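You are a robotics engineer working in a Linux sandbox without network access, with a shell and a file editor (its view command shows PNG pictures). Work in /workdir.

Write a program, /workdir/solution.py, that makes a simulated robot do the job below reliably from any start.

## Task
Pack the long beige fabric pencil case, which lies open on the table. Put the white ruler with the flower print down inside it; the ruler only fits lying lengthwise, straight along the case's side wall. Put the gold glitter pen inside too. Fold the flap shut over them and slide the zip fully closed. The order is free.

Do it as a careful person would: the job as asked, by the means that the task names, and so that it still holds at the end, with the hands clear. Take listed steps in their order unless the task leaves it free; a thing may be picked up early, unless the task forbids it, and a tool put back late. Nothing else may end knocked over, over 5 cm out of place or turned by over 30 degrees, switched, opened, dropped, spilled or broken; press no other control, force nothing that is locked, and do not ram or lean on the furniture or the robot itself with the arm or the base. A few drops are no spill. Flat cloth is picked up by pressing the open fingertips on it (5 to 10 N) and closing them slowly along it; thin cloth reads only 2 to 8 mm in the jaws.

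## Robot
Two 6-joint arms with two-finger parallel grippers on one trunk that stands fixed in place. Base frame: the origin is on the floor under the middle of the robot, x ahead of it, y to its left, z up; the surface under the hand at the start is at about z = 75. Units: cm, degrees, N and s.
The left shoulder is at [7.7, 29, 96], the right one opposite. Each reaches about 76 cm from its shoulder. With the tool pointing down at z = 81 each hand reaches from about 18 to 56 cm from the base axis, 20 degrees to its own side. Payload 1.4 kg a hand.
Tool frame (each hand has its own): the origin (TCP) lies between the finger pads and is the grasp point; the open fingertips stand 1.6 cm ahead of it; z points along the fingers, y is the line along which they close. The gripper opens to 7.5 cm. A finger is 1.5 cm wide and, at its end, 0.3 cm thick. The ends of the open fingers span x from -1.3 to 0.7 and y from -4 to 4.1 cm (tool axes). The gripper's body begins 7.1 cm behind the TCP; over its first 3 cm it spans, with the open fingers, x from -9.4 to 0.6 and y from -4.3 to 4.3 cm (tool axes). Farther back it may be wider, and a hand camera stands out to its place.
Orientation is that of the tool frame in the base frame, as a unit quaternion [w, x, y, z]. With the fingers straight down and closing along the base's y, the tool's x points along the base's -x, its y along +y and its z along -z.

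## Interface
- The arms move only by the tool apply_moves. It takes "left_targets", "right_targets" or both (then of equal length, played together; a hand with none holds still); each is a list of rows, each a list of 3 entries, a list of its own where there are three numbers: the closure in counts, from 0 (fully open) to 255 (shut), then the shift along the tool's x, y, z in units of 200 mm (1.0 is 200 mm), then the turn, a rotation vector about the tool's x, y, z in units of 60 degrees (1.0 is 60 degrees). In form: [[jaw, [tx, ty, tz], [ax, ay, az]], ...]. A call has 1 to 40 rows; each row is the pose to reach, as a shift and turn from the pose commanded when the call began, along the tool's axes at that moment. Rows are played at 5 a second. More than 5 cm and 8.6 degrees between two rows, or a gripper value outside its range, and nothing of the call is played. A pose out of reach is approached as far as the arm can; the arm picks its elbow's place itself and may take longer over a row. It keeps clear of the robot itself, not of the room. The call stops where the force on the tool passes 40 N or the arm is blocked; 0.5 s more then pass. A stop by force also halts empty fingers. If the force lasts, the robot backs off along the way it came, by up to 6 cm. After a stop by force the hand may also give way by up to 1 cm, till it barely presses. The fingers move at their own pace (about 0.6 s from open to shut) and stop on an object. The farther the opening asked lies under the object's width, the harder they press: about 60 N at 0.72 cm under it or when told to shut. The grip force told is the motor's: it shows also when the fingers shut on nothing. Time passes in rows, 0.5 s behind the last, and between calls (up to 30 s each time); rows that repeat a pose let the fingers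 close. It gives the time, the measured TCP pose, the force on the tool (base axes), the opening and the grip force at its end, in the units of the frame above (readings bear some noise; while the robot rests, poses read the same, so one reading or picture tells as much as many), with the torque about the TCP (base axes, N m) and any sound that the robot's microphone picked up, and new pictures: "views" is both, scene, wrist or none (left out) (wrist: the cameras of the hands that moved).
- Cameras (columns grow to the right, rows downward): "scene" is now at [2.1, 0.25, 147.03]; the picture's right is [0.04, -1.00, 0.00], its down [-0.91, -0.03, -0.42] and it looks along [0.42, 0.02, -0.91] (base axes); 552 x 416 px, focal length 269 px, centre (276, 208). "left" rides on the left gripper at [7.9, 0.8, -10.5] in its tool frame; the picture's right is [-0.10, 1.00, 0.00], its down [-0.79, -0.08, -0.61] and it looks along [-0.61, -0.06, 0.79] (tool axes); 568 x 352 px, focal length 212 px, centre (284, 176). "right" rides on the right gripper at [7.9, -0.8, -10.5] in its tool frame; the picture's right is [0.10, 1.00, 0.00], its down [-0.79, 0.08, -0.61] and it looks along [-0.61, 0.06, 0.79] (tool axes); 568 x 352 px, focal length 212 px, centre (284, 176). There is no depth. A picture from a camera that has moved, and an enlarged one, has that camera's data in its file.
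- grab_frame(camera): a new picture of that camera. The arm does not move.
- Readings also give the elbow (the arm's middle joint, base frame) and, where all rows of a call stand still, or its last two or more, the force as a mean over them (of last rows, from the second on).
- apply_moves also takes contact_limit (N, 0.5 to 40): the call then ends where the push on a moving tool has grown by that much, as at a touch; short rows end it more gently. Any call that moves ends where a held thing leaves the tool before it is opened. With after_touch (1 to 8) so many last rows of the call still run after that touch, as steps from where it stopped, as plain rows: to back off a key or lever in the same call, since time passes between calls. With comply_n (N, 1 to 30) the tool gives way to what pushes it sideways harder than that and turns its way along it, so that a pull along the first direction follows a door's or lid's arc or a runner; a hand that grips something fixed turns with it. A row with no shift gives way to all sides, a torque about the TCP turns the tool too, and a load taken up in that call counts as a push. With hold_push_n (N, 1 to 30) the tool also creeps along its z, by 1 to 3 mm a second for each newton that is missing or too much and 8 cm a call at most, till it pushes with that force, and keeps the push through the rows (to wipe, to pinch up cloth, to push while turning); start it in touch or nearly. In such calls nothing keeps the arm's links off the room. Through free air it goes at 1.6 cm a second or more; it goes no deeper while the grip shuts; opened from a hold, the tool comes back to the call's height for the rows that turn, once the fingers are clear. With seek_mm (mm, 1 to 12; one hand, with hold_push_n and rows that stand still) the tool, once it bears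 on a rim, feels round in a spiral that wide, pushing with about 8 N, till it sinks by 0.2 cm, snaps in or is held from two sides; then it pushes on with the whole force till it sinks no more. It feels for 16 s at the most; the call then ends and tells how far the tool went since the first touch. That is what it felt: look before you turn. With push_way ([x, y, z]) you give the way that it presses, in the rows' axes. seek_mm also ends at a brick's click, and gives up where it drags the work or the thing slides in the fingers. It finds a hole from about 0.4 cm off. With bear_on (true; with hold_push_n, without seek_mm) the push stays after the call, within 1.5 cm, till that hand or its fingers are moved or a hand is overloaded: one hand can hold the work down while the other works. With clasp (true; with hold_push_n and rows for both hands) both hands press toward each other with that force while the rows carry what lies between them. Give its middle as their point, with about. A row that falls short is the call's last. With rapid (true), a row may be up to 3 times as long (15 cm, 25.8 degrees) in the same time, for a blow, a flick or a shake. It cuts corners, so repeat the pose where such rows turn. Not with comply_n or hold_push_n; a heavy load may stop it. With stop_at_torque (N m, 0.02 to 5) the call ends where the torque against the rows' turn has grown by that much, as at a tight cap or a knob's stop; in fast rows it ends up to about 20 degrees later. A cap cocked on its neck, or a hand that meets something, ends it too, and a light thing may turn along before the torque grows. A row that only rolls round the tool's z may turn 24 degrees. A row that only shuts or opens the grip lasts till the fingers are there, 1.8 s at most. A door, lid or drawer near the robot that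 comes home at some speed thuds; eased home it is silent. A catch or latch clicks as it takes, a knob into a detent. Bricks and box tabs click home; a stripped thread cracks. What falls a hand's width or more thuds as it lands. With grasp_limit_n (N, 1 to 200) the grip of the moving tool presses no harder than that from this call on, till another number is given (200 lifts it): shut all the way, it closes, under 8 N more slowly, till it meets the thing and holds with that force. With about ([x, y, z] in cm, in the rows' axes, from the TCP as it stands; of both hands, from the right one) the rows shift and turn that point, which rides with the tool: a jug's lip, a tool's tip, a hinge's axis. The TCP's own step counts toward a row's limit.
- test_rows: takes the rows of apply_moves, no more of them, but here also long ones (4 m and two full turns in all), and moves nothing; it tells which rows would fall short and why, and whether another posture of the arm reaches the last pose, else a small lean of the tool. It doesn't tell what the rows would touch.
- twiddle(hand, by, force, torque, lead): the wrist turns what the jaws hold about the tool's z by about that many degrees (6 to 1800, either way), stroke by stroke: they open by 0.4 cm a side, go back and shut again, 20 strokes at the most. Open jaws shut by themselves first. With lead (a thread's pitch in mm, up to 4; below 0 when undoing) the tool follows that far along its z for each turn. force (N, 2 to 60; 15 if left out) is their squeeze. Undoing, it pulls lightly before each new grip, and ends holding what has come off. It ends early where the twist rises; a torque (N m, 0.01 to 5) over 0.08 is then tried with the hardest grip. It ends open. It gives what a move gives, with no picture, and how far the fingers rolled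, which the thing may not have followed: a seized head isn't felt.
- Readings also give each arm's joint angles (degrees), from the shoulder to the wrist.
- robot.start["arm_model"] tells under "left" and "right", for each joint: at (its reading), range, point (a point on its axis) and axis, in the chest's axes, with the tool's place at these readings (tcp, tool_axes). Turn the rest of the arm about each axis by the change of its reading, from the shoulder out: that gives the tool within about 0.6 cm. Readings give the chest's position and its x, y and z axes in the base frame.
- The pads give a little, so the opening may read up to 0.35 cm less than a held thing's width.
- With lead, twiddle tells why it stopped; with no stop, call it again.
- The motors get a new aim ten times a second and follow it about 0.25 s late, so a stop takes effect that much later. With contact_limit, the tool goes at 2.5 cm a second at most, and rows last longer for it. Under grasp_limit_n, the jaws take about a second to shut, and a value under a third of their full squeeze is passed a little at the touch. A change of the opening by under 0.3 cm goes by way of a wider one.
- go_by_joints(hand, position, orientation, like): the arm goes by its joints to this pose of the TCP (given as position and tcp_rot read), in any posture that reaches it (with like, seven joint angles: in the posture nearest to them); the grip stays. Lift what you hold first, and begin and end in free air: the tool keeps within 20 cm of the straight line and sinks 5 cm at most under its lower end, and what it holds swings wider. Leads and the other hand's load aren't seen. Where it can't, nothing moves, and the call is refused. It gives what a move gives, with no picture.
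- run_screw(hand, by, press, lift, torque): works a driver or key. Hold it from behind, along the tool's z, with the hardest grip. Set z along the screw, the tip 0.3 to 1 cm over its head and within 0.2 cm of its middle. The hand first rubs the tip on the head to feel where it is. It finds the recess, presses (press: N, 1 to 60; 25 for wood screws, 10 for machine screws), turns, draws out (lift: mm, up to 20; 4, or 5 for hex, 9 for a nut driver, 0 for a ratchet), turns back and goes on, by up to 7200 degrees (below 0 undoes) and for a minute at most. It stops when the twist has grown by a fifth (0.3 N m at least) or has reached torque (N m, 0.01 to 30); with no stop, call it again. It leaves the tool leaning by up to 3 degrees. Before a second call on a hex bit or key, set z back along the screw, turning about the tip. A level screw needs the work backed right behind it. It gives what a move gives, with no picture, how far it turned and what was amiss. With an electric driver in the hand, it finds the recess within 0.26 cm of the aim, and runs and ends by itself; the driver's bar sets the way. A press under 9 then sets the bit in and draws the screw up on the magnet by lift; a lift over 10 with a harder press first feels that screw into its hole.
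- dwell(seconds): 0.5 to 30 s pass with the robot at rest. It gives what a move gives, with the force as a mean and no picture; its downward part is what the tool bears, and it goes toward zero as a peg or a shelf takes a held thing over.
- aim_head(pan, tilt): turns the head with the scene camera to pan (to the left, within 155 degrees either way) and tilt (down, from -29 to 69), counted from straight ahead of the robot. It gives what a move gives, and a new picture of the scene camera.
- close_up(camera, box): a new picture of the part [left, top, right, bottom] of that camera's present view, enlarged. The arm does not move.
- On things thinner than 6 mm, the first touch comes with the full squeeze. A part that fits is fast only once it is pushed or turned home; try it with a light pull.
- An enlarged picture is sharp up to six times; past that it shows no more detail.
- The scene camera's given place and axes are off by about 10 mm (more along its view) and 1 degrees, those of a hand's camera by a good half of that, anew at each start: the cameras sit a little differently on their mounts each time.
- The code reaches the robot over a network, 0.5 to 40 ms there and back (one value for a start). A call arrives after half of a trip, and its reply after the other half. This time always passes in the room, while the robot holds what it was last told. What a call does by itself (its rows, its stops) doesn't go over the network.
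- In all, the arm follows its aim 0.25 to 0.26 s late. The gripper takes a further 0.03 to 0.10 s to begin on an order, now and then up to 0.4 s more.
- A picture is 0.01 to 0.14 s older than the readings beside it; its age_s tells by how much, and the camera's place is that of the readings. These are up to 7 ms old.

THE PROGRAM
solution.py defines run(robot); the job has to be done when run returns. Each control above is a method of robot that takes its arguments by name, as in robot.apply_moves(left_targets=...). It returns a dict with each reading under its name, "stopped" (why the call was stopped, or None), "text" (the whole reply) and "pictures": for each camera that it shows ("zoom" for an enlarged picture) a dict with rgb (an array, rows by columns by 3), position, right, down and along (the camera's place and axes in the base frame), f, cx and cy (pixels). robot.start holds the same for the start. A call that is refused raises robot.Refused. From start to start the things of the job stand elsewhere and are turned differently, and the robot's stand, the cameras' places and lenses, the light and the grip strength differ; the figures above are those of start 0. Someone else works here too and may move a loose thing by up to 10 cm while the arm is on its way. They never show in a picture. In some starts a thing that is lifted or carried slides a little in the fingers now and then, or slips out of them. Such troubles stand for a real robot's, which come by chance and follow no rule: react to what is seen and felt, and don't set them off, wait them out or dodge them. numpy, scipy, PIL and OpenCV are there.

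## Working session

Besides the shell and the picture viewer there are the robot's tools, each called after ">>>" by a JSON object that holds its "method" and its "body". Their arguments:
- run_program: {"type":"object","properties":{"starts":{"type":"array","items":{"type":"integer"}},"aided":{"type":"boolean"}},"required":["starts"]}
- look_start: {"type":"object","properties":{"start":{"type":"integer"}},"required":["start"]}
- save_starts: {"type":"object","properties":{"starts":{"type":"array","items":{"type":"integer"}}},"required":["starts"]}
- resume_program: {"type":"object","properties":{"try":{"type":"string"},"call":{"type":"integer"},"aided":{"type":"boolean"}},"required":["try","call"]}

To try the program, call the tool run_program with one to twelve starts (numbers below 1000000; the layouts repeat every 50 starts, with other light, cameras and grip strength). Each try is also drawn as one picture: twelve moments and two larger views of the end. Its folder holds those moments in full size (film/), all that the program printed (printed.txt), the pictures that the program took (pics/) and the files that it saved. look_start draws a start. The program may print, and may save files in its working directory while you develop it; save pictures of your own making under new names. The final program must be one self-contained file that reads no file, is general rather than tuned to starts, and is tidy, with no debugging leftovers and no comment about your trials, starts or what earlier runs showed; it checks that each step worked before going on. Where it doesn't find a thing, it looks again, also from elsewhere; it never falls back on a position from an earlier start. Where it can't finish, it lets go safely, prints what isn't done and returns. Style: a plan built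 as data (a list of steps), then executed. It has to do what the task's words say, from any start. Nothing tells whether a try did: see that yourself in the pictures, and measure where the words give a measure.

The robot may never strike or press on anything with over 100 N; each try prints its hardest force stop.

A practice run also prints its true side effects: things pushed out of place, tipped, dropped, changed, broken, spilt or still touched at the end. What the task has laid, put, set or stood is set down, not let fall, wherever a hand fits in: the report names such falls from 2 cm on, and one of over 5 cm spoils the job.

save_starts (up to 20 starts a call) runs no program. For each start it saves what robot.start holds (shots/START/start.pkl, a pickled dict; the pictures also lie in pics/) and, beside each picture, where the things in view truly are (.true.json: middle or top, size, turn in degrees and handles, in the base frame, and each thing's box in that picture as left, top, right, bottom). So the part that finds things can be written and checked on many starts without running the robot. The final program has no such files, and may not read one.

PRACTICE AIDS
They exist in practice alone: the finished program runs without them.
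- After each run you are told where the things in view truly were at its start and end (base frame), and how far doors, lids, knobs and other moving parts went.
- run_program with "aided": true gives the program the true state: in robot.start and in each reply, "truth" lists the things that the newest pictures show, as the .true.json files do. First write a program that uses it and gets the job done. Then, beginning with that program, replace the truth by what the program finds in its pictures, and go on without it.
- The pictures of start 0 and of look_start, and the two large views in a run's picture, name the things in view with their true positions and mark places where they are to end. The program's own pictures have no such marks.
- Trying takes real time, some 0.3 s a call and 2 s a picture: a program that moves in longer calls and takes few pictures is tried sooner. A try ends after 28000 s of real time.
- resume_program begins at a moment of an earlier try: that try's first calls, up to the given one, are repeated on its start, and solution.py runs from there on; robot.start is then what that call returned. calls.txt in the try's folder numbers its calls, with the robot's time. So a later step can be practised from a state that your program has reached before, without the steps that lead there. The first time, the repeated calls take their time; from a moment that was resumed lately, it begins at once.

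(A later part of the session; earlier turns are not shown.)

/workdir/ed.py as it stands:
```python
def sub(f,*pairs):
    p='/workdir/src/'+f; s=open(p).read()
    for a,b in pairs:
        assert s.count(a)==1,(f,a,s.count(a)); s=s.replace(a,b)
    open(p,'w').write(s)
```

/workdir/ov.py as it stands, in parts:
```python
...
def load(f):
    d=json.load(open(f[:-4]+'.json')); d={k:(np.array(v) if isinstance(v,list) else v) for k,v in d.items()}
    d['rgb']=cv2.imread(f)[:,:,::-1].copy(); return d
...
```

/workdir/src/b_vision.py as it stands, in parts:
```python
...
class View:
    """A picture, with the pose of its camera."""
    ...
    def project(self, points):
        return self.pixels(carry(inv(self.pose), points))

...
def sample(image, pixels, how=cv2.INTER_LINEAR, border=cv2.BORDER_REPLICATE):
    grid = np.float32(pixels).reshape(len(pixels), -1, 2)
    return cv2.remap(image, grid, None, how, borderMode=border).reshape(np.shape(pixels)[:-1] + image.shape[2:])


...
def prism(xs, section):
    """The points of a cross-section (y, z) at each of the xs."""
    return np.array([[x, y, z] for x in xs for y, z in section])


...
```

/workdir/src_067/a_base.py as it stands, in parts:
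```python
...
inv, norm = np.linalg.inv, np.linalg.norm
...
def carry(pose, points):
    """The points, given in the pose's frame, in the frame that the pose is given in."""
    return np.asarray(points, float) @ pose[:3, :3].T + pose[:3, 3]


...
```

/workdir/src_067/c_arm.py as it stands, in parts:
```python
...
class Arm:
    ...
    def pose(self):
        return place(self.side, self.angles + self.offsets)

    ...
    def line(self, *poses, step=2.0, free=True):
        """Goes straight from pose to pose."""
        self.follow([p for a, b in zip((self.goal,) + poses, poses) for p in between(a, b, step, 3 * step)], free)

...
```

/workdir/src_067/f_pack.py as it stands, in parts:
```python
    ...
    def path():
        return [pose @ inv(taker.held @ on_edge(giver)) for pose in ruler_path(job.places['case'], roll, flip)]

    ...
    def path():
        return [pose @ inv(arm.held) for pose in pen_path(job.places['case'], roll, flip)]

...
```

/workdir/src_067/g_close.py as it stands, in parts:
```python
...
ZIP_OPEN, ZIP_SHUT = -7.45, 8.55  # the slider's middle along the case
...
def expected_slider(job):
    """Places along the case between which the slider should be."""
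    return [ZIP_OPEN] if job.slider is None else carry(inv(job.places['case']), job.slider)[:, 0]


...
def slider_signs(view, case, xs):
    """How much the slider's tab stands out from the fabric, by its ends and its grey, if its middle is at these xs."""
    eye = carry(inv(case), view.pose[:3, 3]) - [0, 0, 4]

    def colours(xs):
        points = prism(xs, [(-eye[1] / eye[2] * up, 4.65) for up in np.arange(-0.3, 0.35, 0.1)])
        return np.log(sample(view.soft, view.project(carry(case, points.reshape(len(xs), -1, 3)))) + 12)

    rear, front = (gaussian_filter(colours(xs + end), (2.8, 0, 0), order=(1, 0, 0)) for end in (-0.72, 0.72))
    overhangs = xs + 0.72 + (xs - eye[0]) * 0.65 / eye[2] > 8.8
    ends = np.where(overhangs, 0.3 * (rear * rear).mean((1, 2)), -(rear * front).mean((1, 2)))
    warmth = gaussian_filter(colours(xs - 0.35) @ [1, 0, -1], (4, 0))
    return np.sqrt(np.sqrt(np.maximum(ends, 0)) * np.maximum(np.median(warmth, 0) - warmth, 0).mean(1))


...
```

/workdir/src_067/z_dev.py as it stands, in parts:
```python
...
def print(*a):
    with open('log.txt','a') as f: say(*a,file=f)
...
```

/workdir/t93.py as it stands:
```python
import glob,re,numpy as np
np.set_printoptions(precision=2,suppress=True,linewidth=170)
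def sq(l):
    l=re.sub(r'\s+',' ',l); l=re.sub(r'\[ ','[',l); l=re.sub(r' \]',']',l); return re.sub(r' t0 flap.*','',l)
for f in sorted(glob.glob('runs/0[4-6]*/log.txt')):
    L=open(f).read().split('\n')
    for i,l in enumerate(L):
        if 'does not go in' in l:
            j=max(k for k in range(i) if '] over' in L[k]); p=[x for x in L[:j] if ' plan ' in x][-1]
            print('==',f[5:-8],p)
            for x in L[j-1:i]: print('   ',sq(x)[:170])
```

```bash
cd /workdir; cat > t102.py <<'E'
import sys,glob,pickle,os
sys.path.insert(0,'src')
from g_close import *
import g_close
E=pickle.load(open('t101.pkl','rb'))
def mk(e):
    return View(dict(rgb=e['rgb'],f=e['f'],cx=e['centre'][0]+.5,cy=e['centre'][1]+.5,right=[1,0,0],down=[0,1,0],along=[0,0,1],position=[0,0,0]),e['cam'])
V=[mk(e) for e in E]
xs=np.arange(-7.8,8.8,0.05)
def parts(view,case):
    eye = carry(inv(case), view.pose[:3, 3]) - [0, 0, 4]
    def colours(xs):
        points = prism(xs, [(-eye[1] / eye[2] * up, 4.65) for up in np.arange(-0.3, 0.35, 0.1)])
        return np.log(sample(view.soft, view.project(carry(case, points.reshape(len(xs), -1, 3)))) + 12)
    rear, front = (gaussian_filter(colours(xs + end), (2.8, 0, 0), order=(1, 0, 0)) for end in (-0.72, 0.72))
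    overhangs = xs + 0.72 + (xs - eye[0]) * 0.65 / eye[2] > 8.8
    return colours,rear,front,overhangs
def base(view,case): return slider_signs(view,case,xs)
def mkvar(k_over=.3,floor=0.,absw=0.):
    def f(view,case):
        colours,rear,front,over=parts(view,case)
        ends = np.where(over, k_over * (rear * rear).mean((1, 2)), -(rear * front).mean((1, 2)))
        w = gaussian_filter(colours(xs - 0.35) @ [1, 0, -1], (4, 0)); d=np.median(w,0)-w
        return np.sqrt(np.sqrt(np.maximum(ends, 0)) * (np.maximum(d, -absw*d).mean(1)+floor))
    return f
def ev(name,f,show=False):
    R=[]
    for e,v in zip(E,V):
        s=f(v,e['pose']); t=8.55-e['zip']
        R.append((s[abs(xs-t)<.7].max()/(s[abs(xs-t)>1.8].max()+.003),t,xs[np.where(abs(xs-t)<1.8,s,0).argmax()]-t))
    R=np.array(R); out=name
    for tag,m in (('open',R[:,1]<-7),('mid',(R[:,1]>=-7)&(R[:,1]<8)),('shut',R[:,1]>=8)):
        r=R[m,0]; out+=f' | {tag} n{m.sum()} <.4:{(r<.4).sum()} <1:{(r<1).sum()} <1.5:{(r<1.5).sum()} med {np.median(r):.1f} e>.5:{(abs(R[m,2])>.5).sum()}'
    print(out); return R
if __name__=='__main__':
    R=ev('base',base)
    for a in [(.3,.02,0),(.3,.05,0),(.3,0,.5),(.3,0,1),(.3,.03,1),(.5,0,.5),(.5,.02,1),(.3,1,0)]:
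        ev(str(a),mkvar(*a))
E
time python t102.py
```

```text
bash:  8499 Killed                     python t102.py

real	1m15.200s
user	0m1.212s
sys	0m39.211s
```

```bash
cd /workdir; free -g | head -2; cat > t103.py <<'E'
import sys,glob,pickle,os
sys.path.insert(0,'src')
from g_close import *
E=pickle.load(open('t101.pkl','rb'))
X=np.arange(-10,11,0.01); U=np.arange(-1.0,1.05,0.1)
out=[]
for e in E:
    view=View(dict(rgb=e['rgb'],f=e['f'],cx=e['centre'][0]+.5,cy=e['centre'][1]+.5,right=[1,0,0],down=[0,1,0],along=[0,0,1],position=[0,0,0]),e['cam']); case=e['pose']
    eye = carry(inv(case), view.pose[:3, 3]) - [0, 0, 4]
    points = prism(X, [(-eye[1] / eye[2] * up, 4.65) for up in U])
    c=np.log(sample(view.soft, view.project(carry(case, points.reshape(len(X), -1, 3)))) + 12)
    out.append(dict(d=e['d'],k=e['k'],t=8.55-e['zip'],eye=eye,c=c.astype(np.float16)))
pickle.dump(out,open('t103.pkl','wb'))
E
time python t103.py; cat > t102.py <<'E'
import pickle,numpy as np
from scipy.ndimage import gaussian_filter
E=pickle.load(open('t103.pkl','rb'))
xs=np.arange(-7.8,8.8,0.05)
def parts(e,rows=slice(7,14)):
    eye=e['eye']
    def colours(xs): return e['c'][np.round((xs+10)*100).astype(int)][:,rows].astype(np.float32)
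    rear, front = (gaussian_filter(colours(xs + end), (2.8, 0, 0), order=(1, 0, 0)) for end in (-0.72, 0.72))
    overhangs = xs + 0.72 + (xs - eye[0]) * 0.65 / eye[2] > 8.8
    return colours,rear,front,overhangs
def mkvar(k_over=.3,floor=0.,absw=0.):
    def f(e):
        colours,rear,front,over=parts(e)
        ends = np.where(over, k_over * (rear * rear).mean((1, 2)), -(rear * front).mean((1, 2)))
        w = gaussian_filter(colours(xs - 0.35) @ [1, 0, -1], (4, 0)); d=np.median(w,0)-w
        return np.sqrt(np.sqrt(np.maximum(ends, 0)) * (np.maximum(d, -absw*d).mean(1)+floor))
    return f
def ev(name,f):
    R=[]
    for e in E:
        s=f(e); t=e['t']
        R.append((s[abs(xs-t)<.7].max()/(s[abs(xs-t)>1.8].max()+.003),t,xs[np.where(abs(xs-t)<1.8,s,0).argmax()]-t,xs[np.where(abs(xs-t)>1.8,s,0).argmax()]))
    R=np.array(R); out=f'{name:18}'
    for tag,m in (('open',R[:,1]<-7),('mid',(R[:,1]>=-7)&(R[:,1]<8)),('shut',R[:,1]>=8)):
        r=R[m,0]; out+=f' | {tag} n{m.sum()} <.4:{(r<.4).sum()} <1:{(r<1).sum()} <1.5:{(r<1.5).sum()} med {np.median(r):.1f} e>.5:{(abs(R[m,2])>.5).sum()}'
    print(out); return R
if __name__=='__main__':
    for a in [(.3,0,0),(.3,.02,0),(.3,.05,0),(.3,0,.5),(.3,0,1),(.3,.03,1),(.5,0,.5),(.5,.02,1),(.3,1,0)]:
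        ev(str(a),mkvar(*a))
E
time python t102.py
```

```text
               total        used        free      shared  buff/cache   available
Mem:               3           0           3           0           0           3
(0.3, 0, 0)        | open n217 <.4:4 <1:13 <1.5:38 med 3.2 e>.5:10 | mid n325 <.4:33 <1:90 <1.5:128 med 2.1 e>.5:25 | shut n240 <.4:17 <1:32 <1.5:62 med 2.3 e>.5:30
(0.3, 0.02, 0)     | open n217 <.4:1 <1:8 <1.5:36 med 2.9 e>.5:9 | mid n325 <.4:22 <1:46 <1.5:98 med 2.1 e>.5:9 | shut n240 <.4:14 <1:21 <1.5:52 med 2.1 e>.5:14
(0.3, 0.05, 0)     | open n217 <.4:1 <1:10 <1.5:32 med 2.5 e>.5:9 | mid n325 <.4:10 <1:42 <1.5:90 med 2.2 e>.5:8 | shut n240 <.4:12 <1:21 <1.5:56 med 2.0 e>.5:13
(0.3, 0, 0.5)      | open n217 <.4:1 <1:8 <1.5:26 med 3.3 e>.5:9 | mid n325 <.4:25 <1:47 <1.5:75 med 2.5 e>.5:11 | shut n240 <.4:13 <1:22 <1.5:34 med 2.6 e>.5:7
(0.3, 0, 1)        | open n217 <.4:1 <1:10 <1.5:32 med 3.2 e>.5:9 | mid n325 <.4:23 <1:48 <1.5:78 med 2.6 e>.5:10 | shut n240 <.4:5 <1:21 <1.5:33 med 2.6 e>.5:8
(0.3, 0.03, 1)     | open n217 <.4:1 <1:12 <1.5:35 med 2.8 e>.5:9 | mid n325 <.4:9 <1:45 <1.5:83 med 2.4 e>.5:8 | shut n240 <.4:0 <1:22 <1.5:44 med 2.1 e>.5:8
(0.5, 0, 0.5)      | open n217 <.4:1 <1:9 <1.5:36 med 3.1 e>.5:9 | mid n325 <.4:30 <1:55 <1.5:84 med 2.3 e>.5:11 | shut n240 <.4:10 <1:18 <1.5:29 med 2.9 e>.5:5
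(0.5, 0.02, 1)     | open n217 <.4:1 <1:13 <1.5:42 med 2.7 e>.5:9 | mid n325 <.4:24 <1:53 <1.5:89 med 2.3 e>.5:8 | shut n240 <.4:0 <1:18 <1.5:31 med 2.5 e>.5:6
(0.3, 1, 0)        | open n217 <.4:0 <1:20 <1.5:34 med 2.1 e>.5:11 | mid n325 <.4:0 <1:43 <1.5:100 med 1.9 e>.5:8 | shut n240 <.4:0 <1:28 <1.5:93 med 1.6 e>.5:20
real	0m15.809s
user	0m14.026s
sys	0m1.697s

real	0m2.837s
user	0m2.931s
sys	0m0.108s
```

```bash
cd /workdir; cat > t104.py <<'E'
from t102 import *
import cv2,sys
def sheet(R,idx):
    ims=[]
    for i in idx:
        e=E[i]; im=(np.exp(e['c'].astype(np.float32))-12).clip(0,255).transpose(1,0,2)[:,:,::-1]
        im=cv2.resize(im,(630,54),interpolation=cv2.INTER_AREA).astype(np.uint8).copy()
        for x,c in ((e['t'],(0,255,0)),(R[i,3],(0,0,255))): cv2.line(im,(int((x+10)*30),0),(int((x+10)*30),6),c,2)
        cv2.putText(im,f"{e['d'][5:8]}_{e['d'][14:]}:{e['k']} {R[i,0]:.1f}",(2,50),0,.35,(255,255,0)); ims.append(im)
    n=len(ims)//2; cv2.imwrite('m.png',np.hstack([np.vstack(ims[:n]),np.vstack(ims[n:2*n])]))
if __name__=='__main__':
    R=ev('x',mkvar(.5,.03,1))
    seen=set(); idx=[]
    for i in np.argsort(R[:,0]):
        key=(E[i]['d'],round(E[i]['t']/4))
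        if key not in seen: seen.add(key); idx.append(i)
    sheet(R,idx[:44])
E
python t104.py
```

```text
x                  | open n217 <.4:1 <1:13 <1.5:45 med 2.6 e>.5:9 | mid n325 <.4:20 <1:51 <1.5:91 med 2.2 e>.5:8 | shut n240 <.4:0 <1:17 <1.5:31 med 2.4 e>.5:7
```

View /workdir/m.png

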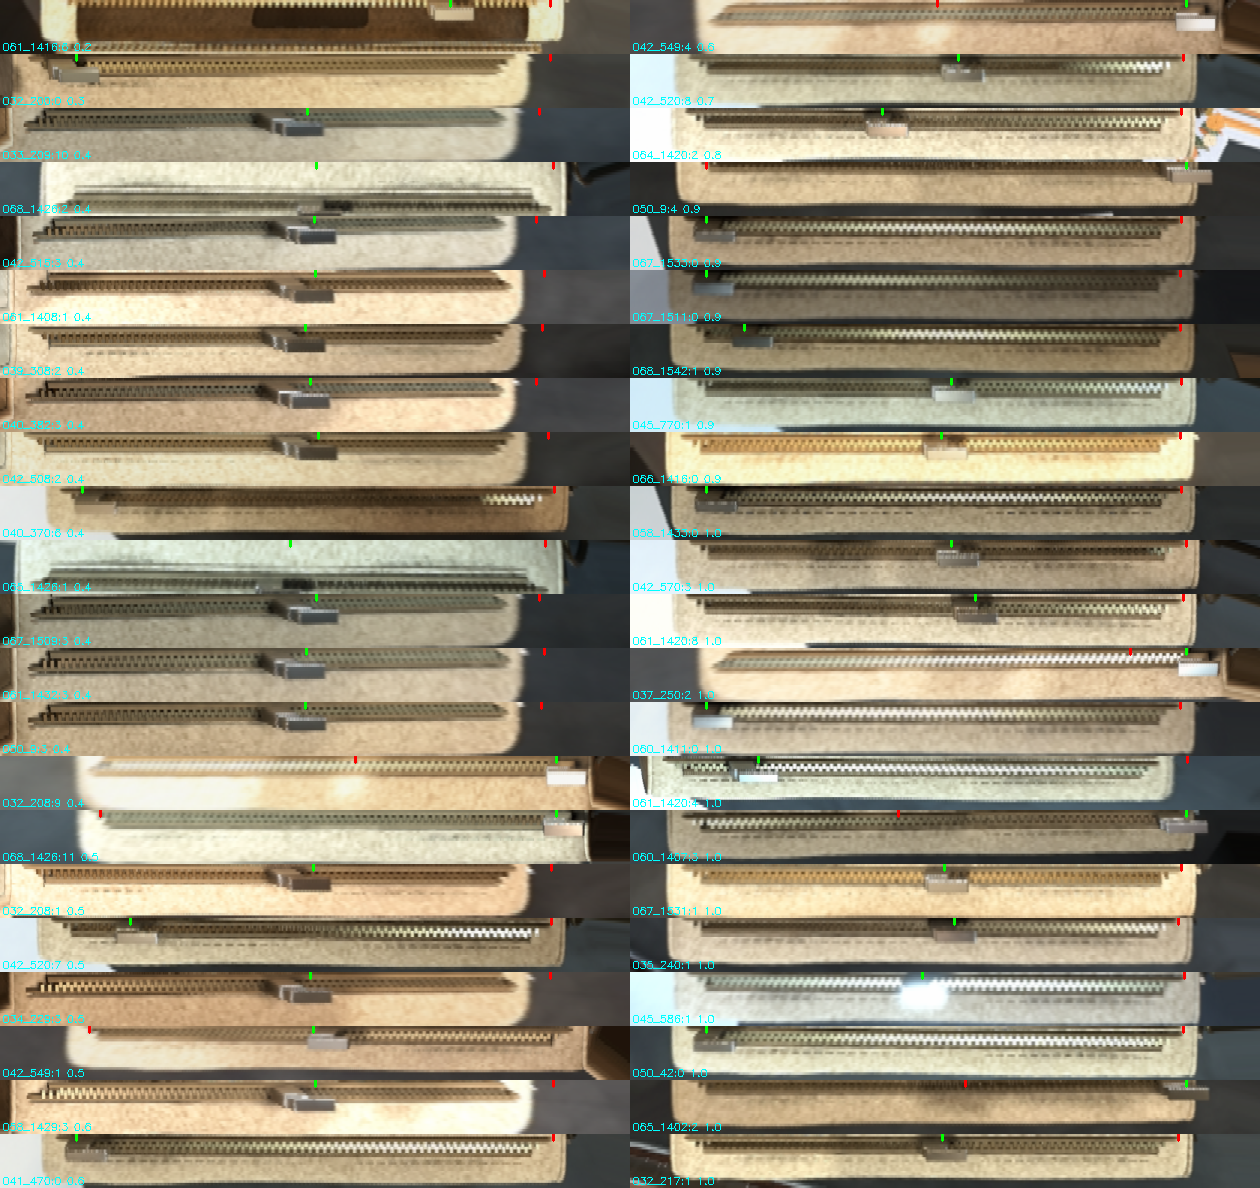

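```bash
cd /workdir; cat > t105.py <<'E'
from t104 import *
# where the case's end shows
A=[]
for e in E:
    if e['t']<5:
        c=gaussian_filter(e['c'][:,7:14].astype(np.float32),(10,0,0),order=(1,0,0)); g=(c*c).mean((1,2)); X=np.arange(-10,11,.01); m=(X>6.3)&(X<9.6)
        A.append(((9-e['eye'][0])/e['eye'][2],X[m][g[m].argmax()],*e['eye']))
A=np.array(A)
for lo in np.arange(-.5,2.5,.25):
    m=(A[:,0]>=lo)&(A[:,0]<lo+.25)
    if m.any(): print(lo,m.sum(),np.percentile(A[m,1],[5,50,95]).round(2),np.median(A[m,2:],0).round(1))
def mk2(k_over=.3,floor=0.,absw=0.,h=.9,end=9.0,kf=.3):
    def f(e):
        colours,rear,front,over=parts(e); eye=e['eye']
        behind=xs+(xs-eye[0])*h/eye[2]
        ends = np.where(behind+.72>end, k_over * (rear * rear).mean((1, 2)), -(rear * front).mean((1, 2)))
        ends = np.where(behind-.72>end, kf*(front*front).mean((1,2)), ends)
        w = gaussian_filter(colours(xs - 0.35) @ [1, 0, -1], (4, 0)); d=np.median(w,0)-w
        return np.sqrt(np.sqrt(np.maximum(ends, 0)) * (np.maximum(d, -absw*d).mean(1)+floor))
    return f
if __name__=='__main__':
  for a in [(.4,.02,1,.65,8.8),(.4,.02,1,.9,9.0),(.4,.02,1,.9,8.8),(.4,.02,1,1.0,9.0),(.4,.02,1,1.0,8.8),(.3,.02,.5,1.0,9.0),(.3,0,1,1.0,9.0),(.5,0,1,1.0,9.0),(.3,.02,1,1.0,9.0)]:
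    ev(str(a),mk2(*a))
E
python t105.py
```

```text
-0.5 8 [9.38 9.58 9.6 ] [12.6 -0.3 11.2]
-0.25 2 [9.38 9.41 9.44] [ 10.7 -11.6  15.1]
0.0 9 [9.05 9.1  9.18] [  6.7 -14.   13.3]
0.25 160 [8.85 8.91 9.01] [ 2.4 14.1 14.6]
0.5 287 [8.71 8.82 8.91] [  0.7 -13.6  14.3]
0.75 12 [8.4  8.68 8.74] [-2.6 14.1 14.2]
1.0 3 [8.44 8.49 8.82] [ -4.8 -13.2  12.9]
1.25 1 [8.33 8.33 8.33] [-7.2 14.6 12.7]
1.75 3 [8.09 8.09 8.14] [-11.5  12.6  11.5]
2.0 1 [7.63 7.63 7.63] [-14.6   9.5  10.8]
2.25 7 [7.06 7.43 7.7 ] [-15.9  -8.9  10.4]
(0.4, 0.02, 1, 0.65, 8.8) | open n217 <.4:0 <1:11 <1.5:38 med 2.8 e>.5:9 | mid n325 <.4:15 <1:39 <1.5:82 med 2.4 e>.5:8 | shut n240 <.4:0 <1:19 <1.5:35 med 2.3 e>.5:19
(0.4, 0.02, 1, 0.9, 9.0) | open n217 <.4:0 <1:11 <1.5:39 med 2.7 e>.5:9 | mid n325 <.4:14 <1:31 <1.5:70 med 2.4 e>.5:8 | shut n240 <.4:3 <1:23 <1.5:39 med 2.3 e>.5:19
(0.4, 0.02, 1, 0.9, 8.8) | open n217 <.4:0 <1:11 <1.5:38 med 2.8 e>.5:9 | mid n325 <.4:14 <1:30 <1.5:68 med 2.5 e>.5:8 | shut n240 <.4:0 <1:23 <1.5:39 med 2.3 e>.5:9
(0.4, 0.02, 1, 1.0, 9.0) | open n217 <.4:0 <1:11 <1.5:39 med 2.8 e>.5:9 | mid n325 <.4:14 <1:30 <1.5:68 med 2.4 e>.5:8 | shut n240 <.4:3 <1:22 <1.5:39 med 2.3 e>.5:13
(0.4, 0.02, 1, 1.0, 8.8) | open n217 <.4:0 <1:11 <1.5:38 med 2.8 e>.5:9 | mid n325 <.4:14 <1:30 <1.5:69 med 2.5 e>.5:8 | shut n240 <.4:0 <1:23 <1.5:38 med 2.3 e>.5:12
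(0.3, 0.02, 0.5, 1.0, 9.0) | open n217 <.4:0 <1:9 <1.5:32 med 2.9 e>.5:9 | mid n325 <.4:14 <1:26 <1.5:59 med 2.4 e>.5:8 | shut n240 <.4:13 <1:24 <1.5:50 med 2.2 e>.5:15
(0.3, 0, 1, 1.0, 9.0) | open n217 <.4:0 <1:10 <1.5:33 med 3.2 e>.5:9 | mid n325 <.4:17 <1:30 <1.5:60 med 2.6 e>.5:10 | shut n240 <.4:11 <1:25 <1.5:38 med 2.5 e>.5:13
(0.5, 0, 1, 1.0, 9.0) | open n217 <.4:0 <1:10 <1.5:40 med 3.0 e>.5:9 | mid n325 <.4:17 <1:35 <1.5:66 med 2.5 e>.5:10 | shut n240 <.4:11 <1:23 <1.5:34 med 2.8 e>.5:12
(0.3, 0.02, 1, 1.0, 9.0) | open n217 <.4:0 <1:10 <1.5:35 med 2.9 e>.5:9 | mid n325 <.4:13 <1:27 <1.5:60 med 2.5 e>.5:8 | shut n240 <.4:3 <1:25 <1.5:46 med 2.1 e>.5:13
```

```bash
cd /workdir; cat > t106.py <<'E'
from t102 import *
import itertools
G=[list(g) for _,g in itertools.groupby(E,key=lambda e:(e['d'],round(e['t'],1)))]
def sim(name,f,weight,bias=0):
    bad=[];n=0;unsure=0;wrong=0;errs=[]
    for g in G:
        if g[0]['d'].endswith('061_start1416') or g[0]['d'].endswith('066_start1416'): continue
        t=g[0]['t']; s=0; exp=np.clip(t+bias,-7.45,8.55) if t>-7.3 else -7.45
        for e in g[:3]:
            sur=abs(xs-exp); s=s+f(e)*(1+1.5*np.exp(-(sur/1.5)**2))*weight(e); x=xs[s.argmax()]; lead=s.max()/(s[abs(xs-x)>1.8].max()+.005); n+=1
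            if lead>2.5: break
        ok=lead>(1 if sur[s.argmax()]<1 else 1.5)
        if not ok: unsure+=1; bad.append(('unsure',g[0]['d'][5:],round(t,1),round(x,1)))
        elif abs(x-t)>.8: wrong+=1; bad.append(('WRONG',g[0]['d'][5:],round(t,1),round(x,1)))
        else: errs.append((x-t,t,lead))
    errs=np.array(errs); sh=errs[:,1]>8.4
    print(name,'bias',bias,'groups',len(G),'views',n,'unsure',unsure,'wrong',wrong,'rms %.2f'%np.sqrt((errs[:,0]**2).mean()),'shut seen short',(errs[sh,0]<-.45).sum(),'lead<2.5',(errs[:,2]<2.5).sum(),[(a,b,float(c),float(d)) for a,b,c,d in bad][:6])
one=lambda e:1; w=lambda e:1/(1+((e['eye'][0]-2)/8)**2)
for bias in (0,1):
    sim('base',mkvar(.3,0,0),one,bias)
    sim('base w',mkvar(.3,0,0),w,bias)
    for a in [(.3,.02,1),(.4,.02,1),(.3,0,1),(.4,0,1),(.4,.01,.7)]: sim(str(a),mkvar(*a),w,bias)
E
python t106.py
```

```text
base bias 0 groups 582 views 669 unsure 2 wrong 1 rms 0.18 shut seen short 2 lead<2.5 16 [('unsure', '042_start508', 0.6, 8.3), ('WRONG', '067_start1511', -7.4, -6.6), ('unsure', '068_start1426', 8.6, -7.3)]
base w bias 0 groups 582 views 671 unsure 1 wrong 1 rms 0.18 shut seen short 2 lead<2.5 23 [('unsure', '042_start508', 0.6, 8.3), ('WRONG', '067_start1511', -7.4, -6.6)]
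(0.3, 0.02, 1) bias 0 groups 582 views 607 unsure 0 wrong 1 rms 0.18 shut seen short 1 lead<2.5 14 [('WRONG', '067_start1511', -7.4, -6.6)]
(0.4, 0.02, 1) bias 0 groups 582 views 606 unsure 0 wrong 1 rms 0.18 shut seen short 1 lead<2.5 17 [('WRONG', '067_start1511', -7.4, -6.6)]
(0.3, 0, 1) bias 0 groups 582 views 612 unsure 0 wrong 1 rms 0.18 shut seen short 1 lead<2.5 13 [('WRONG', '067_start1511', -7.4, -6.6)]
(0.4, 0, 1) bias 0 groups 582 views 611 unsure 0 wrong 1 rms 0.18 shut seen short 1 lead<2.5 15 [('WRONG', '067_start1511', -7.4, -6.6)]
(0.4, 0.01, 0.7) bias 0 groups 582 views 609 unsure 0 wrong 1 rms 0.18 shut seen short 1 lead<2.5 12 [('WRONG', '067_start1511', -7.4, -6.6)]
base bias 1 groups 582 views 671 unsure 5 wrong 3 rms 0.19 shut seen short 2 lead<2.5 28 [('unsure', '033_start209', 0.2, 0.3), ('WRONG', '040_start370', -7.2, -6.0), ('WRONG', '040_start370', -7.0, -5.5), ('unsure', '042_start508', 0.6, 8.3), ('unsure', '061_start1432', 0.2, 8.1), ('unsure', '067_start1509', 0.5, 0.5)]
base w bias 1 groups 582 views 670 unsure 1 wrong 3 rms 0.19 shut seen short 2 lead<2.5 38 [('WRONG', '040_start370', -7.2, -6.0), ('WRONG', '040_start370', -7.0, -5.5), ('unsure', '042_start508', 0.6, 8.3), ('WRONG', '067_start1511', -7.4, -6.6)]
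(0.3, 0.02, 1) bias 1 groups 582 views 617 unsure 0 wrong 3 rms 0.19 shut seen short 1 lead<2.5 24 [('WRONG', '040_start370', -7.0, -5.9), ('WRONG', '064_start1424', 6.8, 7.8), ('WRONG', '067_start1511', -7.4, -6.6)]
(0.4, 0.02, 1) bias 1 groups 582 views 615 unsure 0 wrong 3 rms 0.19 shut seen short 1 lead<2.5 28 [('WRONG', '040_start370', -7.0, -5.9), ('WRONG', '064_start1424', 6.8, 7.8), ('WRONG', '067_start1511', -7.4, -6.6)]
(0.3, 0, 1) bias 1 groups 582 views 617 unsure 1 wrong 2 rms 0.19 shut seen short 1 lead<2.5 19 [('WRONG', '040_start370', -7.0, -5.9), ('unsure', '042_start508', 0.6, 0.7), ('WRONG', '067_start1511', -7.4, -6.6)]
(0.4, 0, 1) bias 1 groups 582 views 615 unsure 1 wrong 2 rms 0.19 shut seen short 1 lead<2.5 23 [('WRONG', '040_start370', -7.0, -5.9), ('unsure', '042_start508', 0.6, 8.3), ('WRONG', '067_start1511', -7.4, -6.6)]
(0.4, 0.01, 0.7) bias 1 groups 582 views 615 unsure 1 wrong 2 rms 0.19 shut seen short 1 lead<2.5 20 [('WRONG', '040_start370', -7.0, -5.9), ('unsure', '042_start508', 0.6, 8.3), ('WRONG', '067_start1511', -7.4, -6.6)]
```

```bash
cd /workdir; cp -r src src_068; python - <<'E'
from ed import sub
sub('g_close.py',
("""    return [ZIP_OPEN] if job.slider is None else carry(inv(job.places['case']), job.slider)[:, 0]
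""","""    xs = [ZIP_OPEN] if job.slider is None else carry(inv(job.places['case']), job.slider)[:, 0]
    return np.clip(xs, ZIP_OPEN, ZIP_SHUT)
"""),
("by its ends and its grey, if its middle is at these xs","by its ends and its tint, if its middle is at these xs"),
("0.3 * (rear * rear)","0.4 * (rear * rear)"),
("""    return np.sqrt(np.sqrt(np.maximum(ends, 0)) * np.maximum(np.median(warmth, 0) - warmth, 0).mean(1))
""","""    tint, skew = abs(warmth - np.median(warmth, 0)).mean(1), (eye[0] - 2) / 8
    return np.sqrt(np.sqrt(np.maximum(ends, 0)) * (tint + 0.02)) / (1 + skew ** 2)
"""))
E
diff src_068/g_close.py src/g_close.py; python t93.py | tail -12 | cut -c1-220; python lg.py 'faces|finger|let go' runs/068_* | cut -c1-150
```

```text
80c80,81
<     return [ZIP_OPEN] if job.slider is None else carry(inv(job.places['case']), job.slider)[:, 0]
---
>     xs = [ZIP_OPEN] if job.slider is None else carry(inv(job.places['case']), job.slider)[:, 0]
>     return np.clip(xs, ZIP_OPEN, ZIP_SHUT)
132c133
<     """How much the slider's tab stands out from the fabric, by its ends and its grey, if its middle is at these xs."""
---
>     """How much the slider's tab stands out from the fabric, by its ends and its tint, if its middle is at these xs."""
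141c142
<     ends = np.where(overhangs, 0.3 * (rear * rear).mean((1, 2)), -(rear * front).mean((1, 2)))
---
>     ends = np.where(overhangs, 0.4 * (rear * rear).mean((1, 2)), -(rear * front).mean((1, 2)))
143c144,145
<     return np.sqrt(np.sqrt(np.maximum(ends, 0)) * np.maximum(np.median(warmth, 0) - warmth, 0).mean(1))
---
>     tint, skew = abs(warmth - np.median(warmth, 0)).mean(1), (eye[0] - 2) / 8
>     return np.sqrt(np.sqrt(np.maximum(ends, 0)) * (tint + 0.02)) / (1 + skew ** 2)
== 067_start1536 ruler plan 23 0 left (0, -10, 180, 35)
     sight case r q 0.95 change [0.11 -0.42 0.23] [0.04 -0.66 -0.03] err [0.26 1.94 -0.24]
     [112s] over r gap 0.13 miss [-0.04 -0.04 -0.18] | ruler in case [0.02 -2.3 7.9] z[5.2 10.6] yaw 38 tilt 101 err(tool) [0.75 -1.31 -0.39] | case [0.24 1.94 -0.23] -1
     [115s] in r gap 0.13 miss [0.18 0.25 0.83] | ruler in case [0.3 -1.99 5.4] z[3.8 7.] yaw -4 tilt 100 err(tool) [0.67 -1.3 -0.42] | case [0.64 1.95 -0.23] -1
== 068_start1426 ruler plan 40 0 left (0, -18, 180, 15)
     sight case r q 0.92 change [0.07 0.23 0.1] [-0.51 0.3 -0.63] err [-1.5 0.38 -0.1]
     [117s] over r gap 0.15 miss [0.08 0.05 0.02] | ruler in case [-0.49 -2. 7.7] z[5.1 10.3] yaw 24 tilt 108 err(tool) [-0.99 -0.57 0.85] | case [-1.49 0.4 -0.1] 2
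     [120s] in r gap 0.15 miss [0.45 0.44 1.15] | ruler in case [-0.07 -0.21 5.5] z[3.9 7.1] yaw 0 tilt 109 err(tool) [-0.92 -0.85 0.59] | case [-1.17 0.36 -0.1] 2
== 068_start1536 ruler plan 22 0 left (0, -10, 180, 35)
     sight case r q 0.96 change [0.19 -0.37 0.23] [-0.02 -0.81 -0.14] err [0.26 1.97 -0.24]
     [113s] over r gap 0.12 miss [0.03 0.05 -0.09] | ruler in case [-0.19 -2.01 7.9] z[5.2 10.7] yaw 38 tilt 101 err(tool) [0.77 -1.7 -0.16] | case [0.23 1.97 -0.23] -1
     [116s] in r gap 0.12 miss [0.26 0.32 0.76] | ruler in case [0.39 -1.68 5.2] z[3.6 6.8] yaw -3 tilt 100 err(tool) [0.86 -1.7 -0.27] | case [0.53 1.98 -0.23] -1
== runs/068_start1422
faces 0 0.16 
 finger [0.1 -0. -0.2] by joints [0.01 -0.39 -0.] 
 [117s] let go r gap 0.67 miss [0.07 0.02 -0.2] | ruler in case [-0.27 0.52 0.4] z[0.3 0.5] yaw 0 tilt 180 | case [0.93 -0.84 -0.01] -1 t0 flap 110.0 
 [170s] let go r gap 0.52 miss [-0.06 -0.15 -0.18] | pen in case [1.22 1.01 1.] z[0.1 1.8] yaw 0 tilt 136 RULER tilt 179 | case [1.3 -0.86 0.05] 0 t0 
== runs/068_start1426
faces 0 0.15 
 finger [0. 0. -0.4] by joints [-0.19 0.33 -0.3] 
faces 0 0.13 
 finger [-0.7 -0. -1.1] by joints [0.26 0.13 0.12] 
 [245s] let go l gap 0.64 miss [0.01 0.01 -0.1] | ruler in case [-0.04 -0.41 0.4] z[0.3 0.5] yaw 1 tilt 180 | case [-1.04 0.16 -0.55] 0 t0 flap 110.0 
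 [283s] let go l gap 0.53 miss [0.22 -0.01 -0.13] | pen in case [0.8 -1.19 1.1] z[0.3 1.9] yaw 2 tilt 45 RULER tilt 180 | case [-0.84 0.6 -0.56] 3 t0 
Trying to close the zip: the fingers missed the slider 
== runs/068_start1441
faces 0 0.09 
 finger [0.8 -0. 0.5] by joints [0.17 -0.26 -0.2] 
 [114s] let go r gap 0.58 miss [-0.01 -0.07 -0.18] | ruler in case [-0.1 -1. 1.5] z[0.3 2.7] yaw 0 tilt 132 | case [-1.98 0.5 -0.32] 3 t0 flap 110.0 z
 [149s] let go r gap 0.34 miss [0.15 0. -0.31] | pen in case [-1. 1.4 0.9] z[0.2 1.7] yaw 0 tilt 64 RULER tilt 165 | case [-1.64 1.32 -0.47] 2 t0 flap
== runs/068_start1510
faces 0 0.14 
 finger [-0. -0. -0.4] by joints [0.34 -0.29 -0.04] 
 [116s] let go r gap 0.61 miss [0.26 -0.23 -0.07] | ruler in case [-0.02 -1.17 1.7] z[0.3 3.] yaw 0 tilt 121 | case [-1.95 -0.17 -0.13] 3 t0 flap 110.
 [198s] let go r gap 0.41 miss [-0.11 -0.03 0.15] | pen in case [-0.9 1.39 0.8] z[0.3 1.4] yaw 1 tilt 90 RULER tilt 122 | case [-2.07 -0.18 -0.01] 3 t
== runs/068_start1514
faces 0 0.13 
 finger [-0.3 -0. -0.6] by joints [0.22 -0.18 -0.1] 
 [120s] let go r gap 0.67 miss [0.04 -0.03 -0.28] | ruler in case [-0.06 -0.5 0.4] z[0.3 0.5] yaw 0 tilt 180 | case [0.3 0.75 0.02] 1 t0 flap 110.0 zi
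 [158s] let go l gap 0.55 miss [0.3 -0.33 0.24] | pen in case [-0.46 1.46 0.9] z[0.3 1.6] yaw -1 tilt 83 RULER tilt 180 | case [0.11 0.87 0.01] 1 t0 f
== runs/068_start1518
faces 0 0.09 
 finger [0.2 0. 0.1] by joints [0.35 -0.44 -0.02] 
 [123s] let go r gap 0.60 miss [0.07 -0.09 0.1] | ruler in case [0.36 -0.44 0.4] z[0.3 0.5] yaw 0 tilt 180 | case [-0.75 0.62 -0.22] 4 t0 flap 110.0 z
 [162s] let go r gap 0.32 miss [0.21 0.05 -0.08] | pen in case [-1.56 -0.54 1.1] z[0.5 1.7] yaw -3 tilt 0 RULER tilt 180 | case [-0.56 0.82 -0.28] 1 t
== runs/068_start1520
faces 0 0.12 
 finger [0.3 0. 0.1] by joints [0.15 0.1 0.06] 
 [187s] let go l gap 0.60 miss [-0.08 -0.03 0.17] | ruler in case [0.09 0.3 0.4] z[0.3 0.5] yaw 0 tilt 180 | case [-0.91 -0.24 0.05] -2 t0 flap 110.0 
 [227s] let go l gap 0.52 miss [0.03 0.16 -0.04] | pen in case [-0.2 -0.1 1.1] z[0.5 1.7] yaw -2 tilt 0 RULER tilt 180 | case [-1.18 -0.42 0.01] -1 t0
== runs/068_start1524
faces 0 0.13 
 finger [0.1 0. -0.8] by joints [0.08 -0.35 0.06] 
 [122s] let go r gap 0.70 miss [0. 0.07 -0.16] | ruler in case [0.08 -0.35 0.4] z[0.3 0.5] yaw -1 tilt 180 | case [0.9 1.3 0.08] -1 t0 flap 110.0 
 [183s] let go r gap 0.42 miss [0.01 -0.05 -0.29] | pen in case [-0.02 -1.17 1.1] z[0.5 1.8] yaw -3 tilt 0 RULER tilt 180 | case [0.8 1.31 -0.02] -1 t
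== runs/068_start1529
faces 0 0.1 
 finger [-0.3 0. -0.1] by joints [-0.09 -0.21 0.01] 
 [113s] let go r gap 0.56 miss [0.01 0.07 -0.1] | ruler in case [0.31 -0.08 0.4] z[0.3 0.5] yaw 0 tilt 180 | case [-1.33 -1.92 0.11] 0 t0 flap 110.0 z
 [155s] let go l gap 0.50 miss [-0.07 -0.02 -0.11] | pen in case [0.81 -1.23 1.1] z[0.5 1.7] yaw -1 tilt 0 RULER tilt 180 | case [-1.2 -1.78 0.17] -2 
== runs/068_start1535
faces 0 0.16 
 finger [-0.1 0. -0.9] by joints [0.26 -0.25 0.01] 
 [114s] let go r gap 0.69 miss [-0.13 -0.03 -0.06] | ruler in case [0.19 -0.38 0.4] z[0.3 0.5] yaw 0 tilt 180 | case [-0.15 0.65 -0.05] 0 t0 flap 110.
 [195s] let go r gap 0.36 miss [0.11 0.01 -0.08] | pen in case [0.65 -1.18 1.1] z[0.5 1.7] yaw -2 tilt 0 RULER tilt 180 | case [-0.56 0.73 -0.11] 1 t0
== runs/068_start1536
faces 0 0.12 
 finger [-0.1 -0. -0.2] by joints [0.13 -0.17 0.05] 
faces 0 0.11 
 finger [0.6 0. 0.2] by joints [0.32 0.07 0.14] 
 [233s] let go l gap 0.66 miss [0.11 -0.19 -0.21] | ruler in case [0.17 -1.29 1.8] z[0.3 3.4] yaw -3 tilt 90 | case [0.65 1.77 -0.24] -1 t0 flap 110.0
 [273s] let go l gap 0.54 miss [0.19 -0. -0.01] | pen in case [-0.12 -1.51 0.9] z[0.1 1.8] yaw 0 tilt 33 RULER tilt 180 | case [0.32 1.75 -0.21] -1 t0
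== runs/068_start1542
faces 0 0.13 
 finger [-0.3 -0. 0.4] by joints [0.03 0.12 0.08] 
 [117s] let go r gap 0.66 miss [0.06 0.09 0.05] | ruler in case [0.35 -0.41 0.4] z[0.3 0.5] yaw 0 tilt 180 | case [-0.08 0.83 -0.11] -2 t0 flap 110.0 
 [149s] let go r gap 0.45 miss [0.16 -0.02 -0.18] | pen in case [0.26 -0.76 1.1] z[0.5 1.7] yaw -1 tilt 0 RULER tilt 180 | case [-0.14 0.87 -0.19] -1 
```

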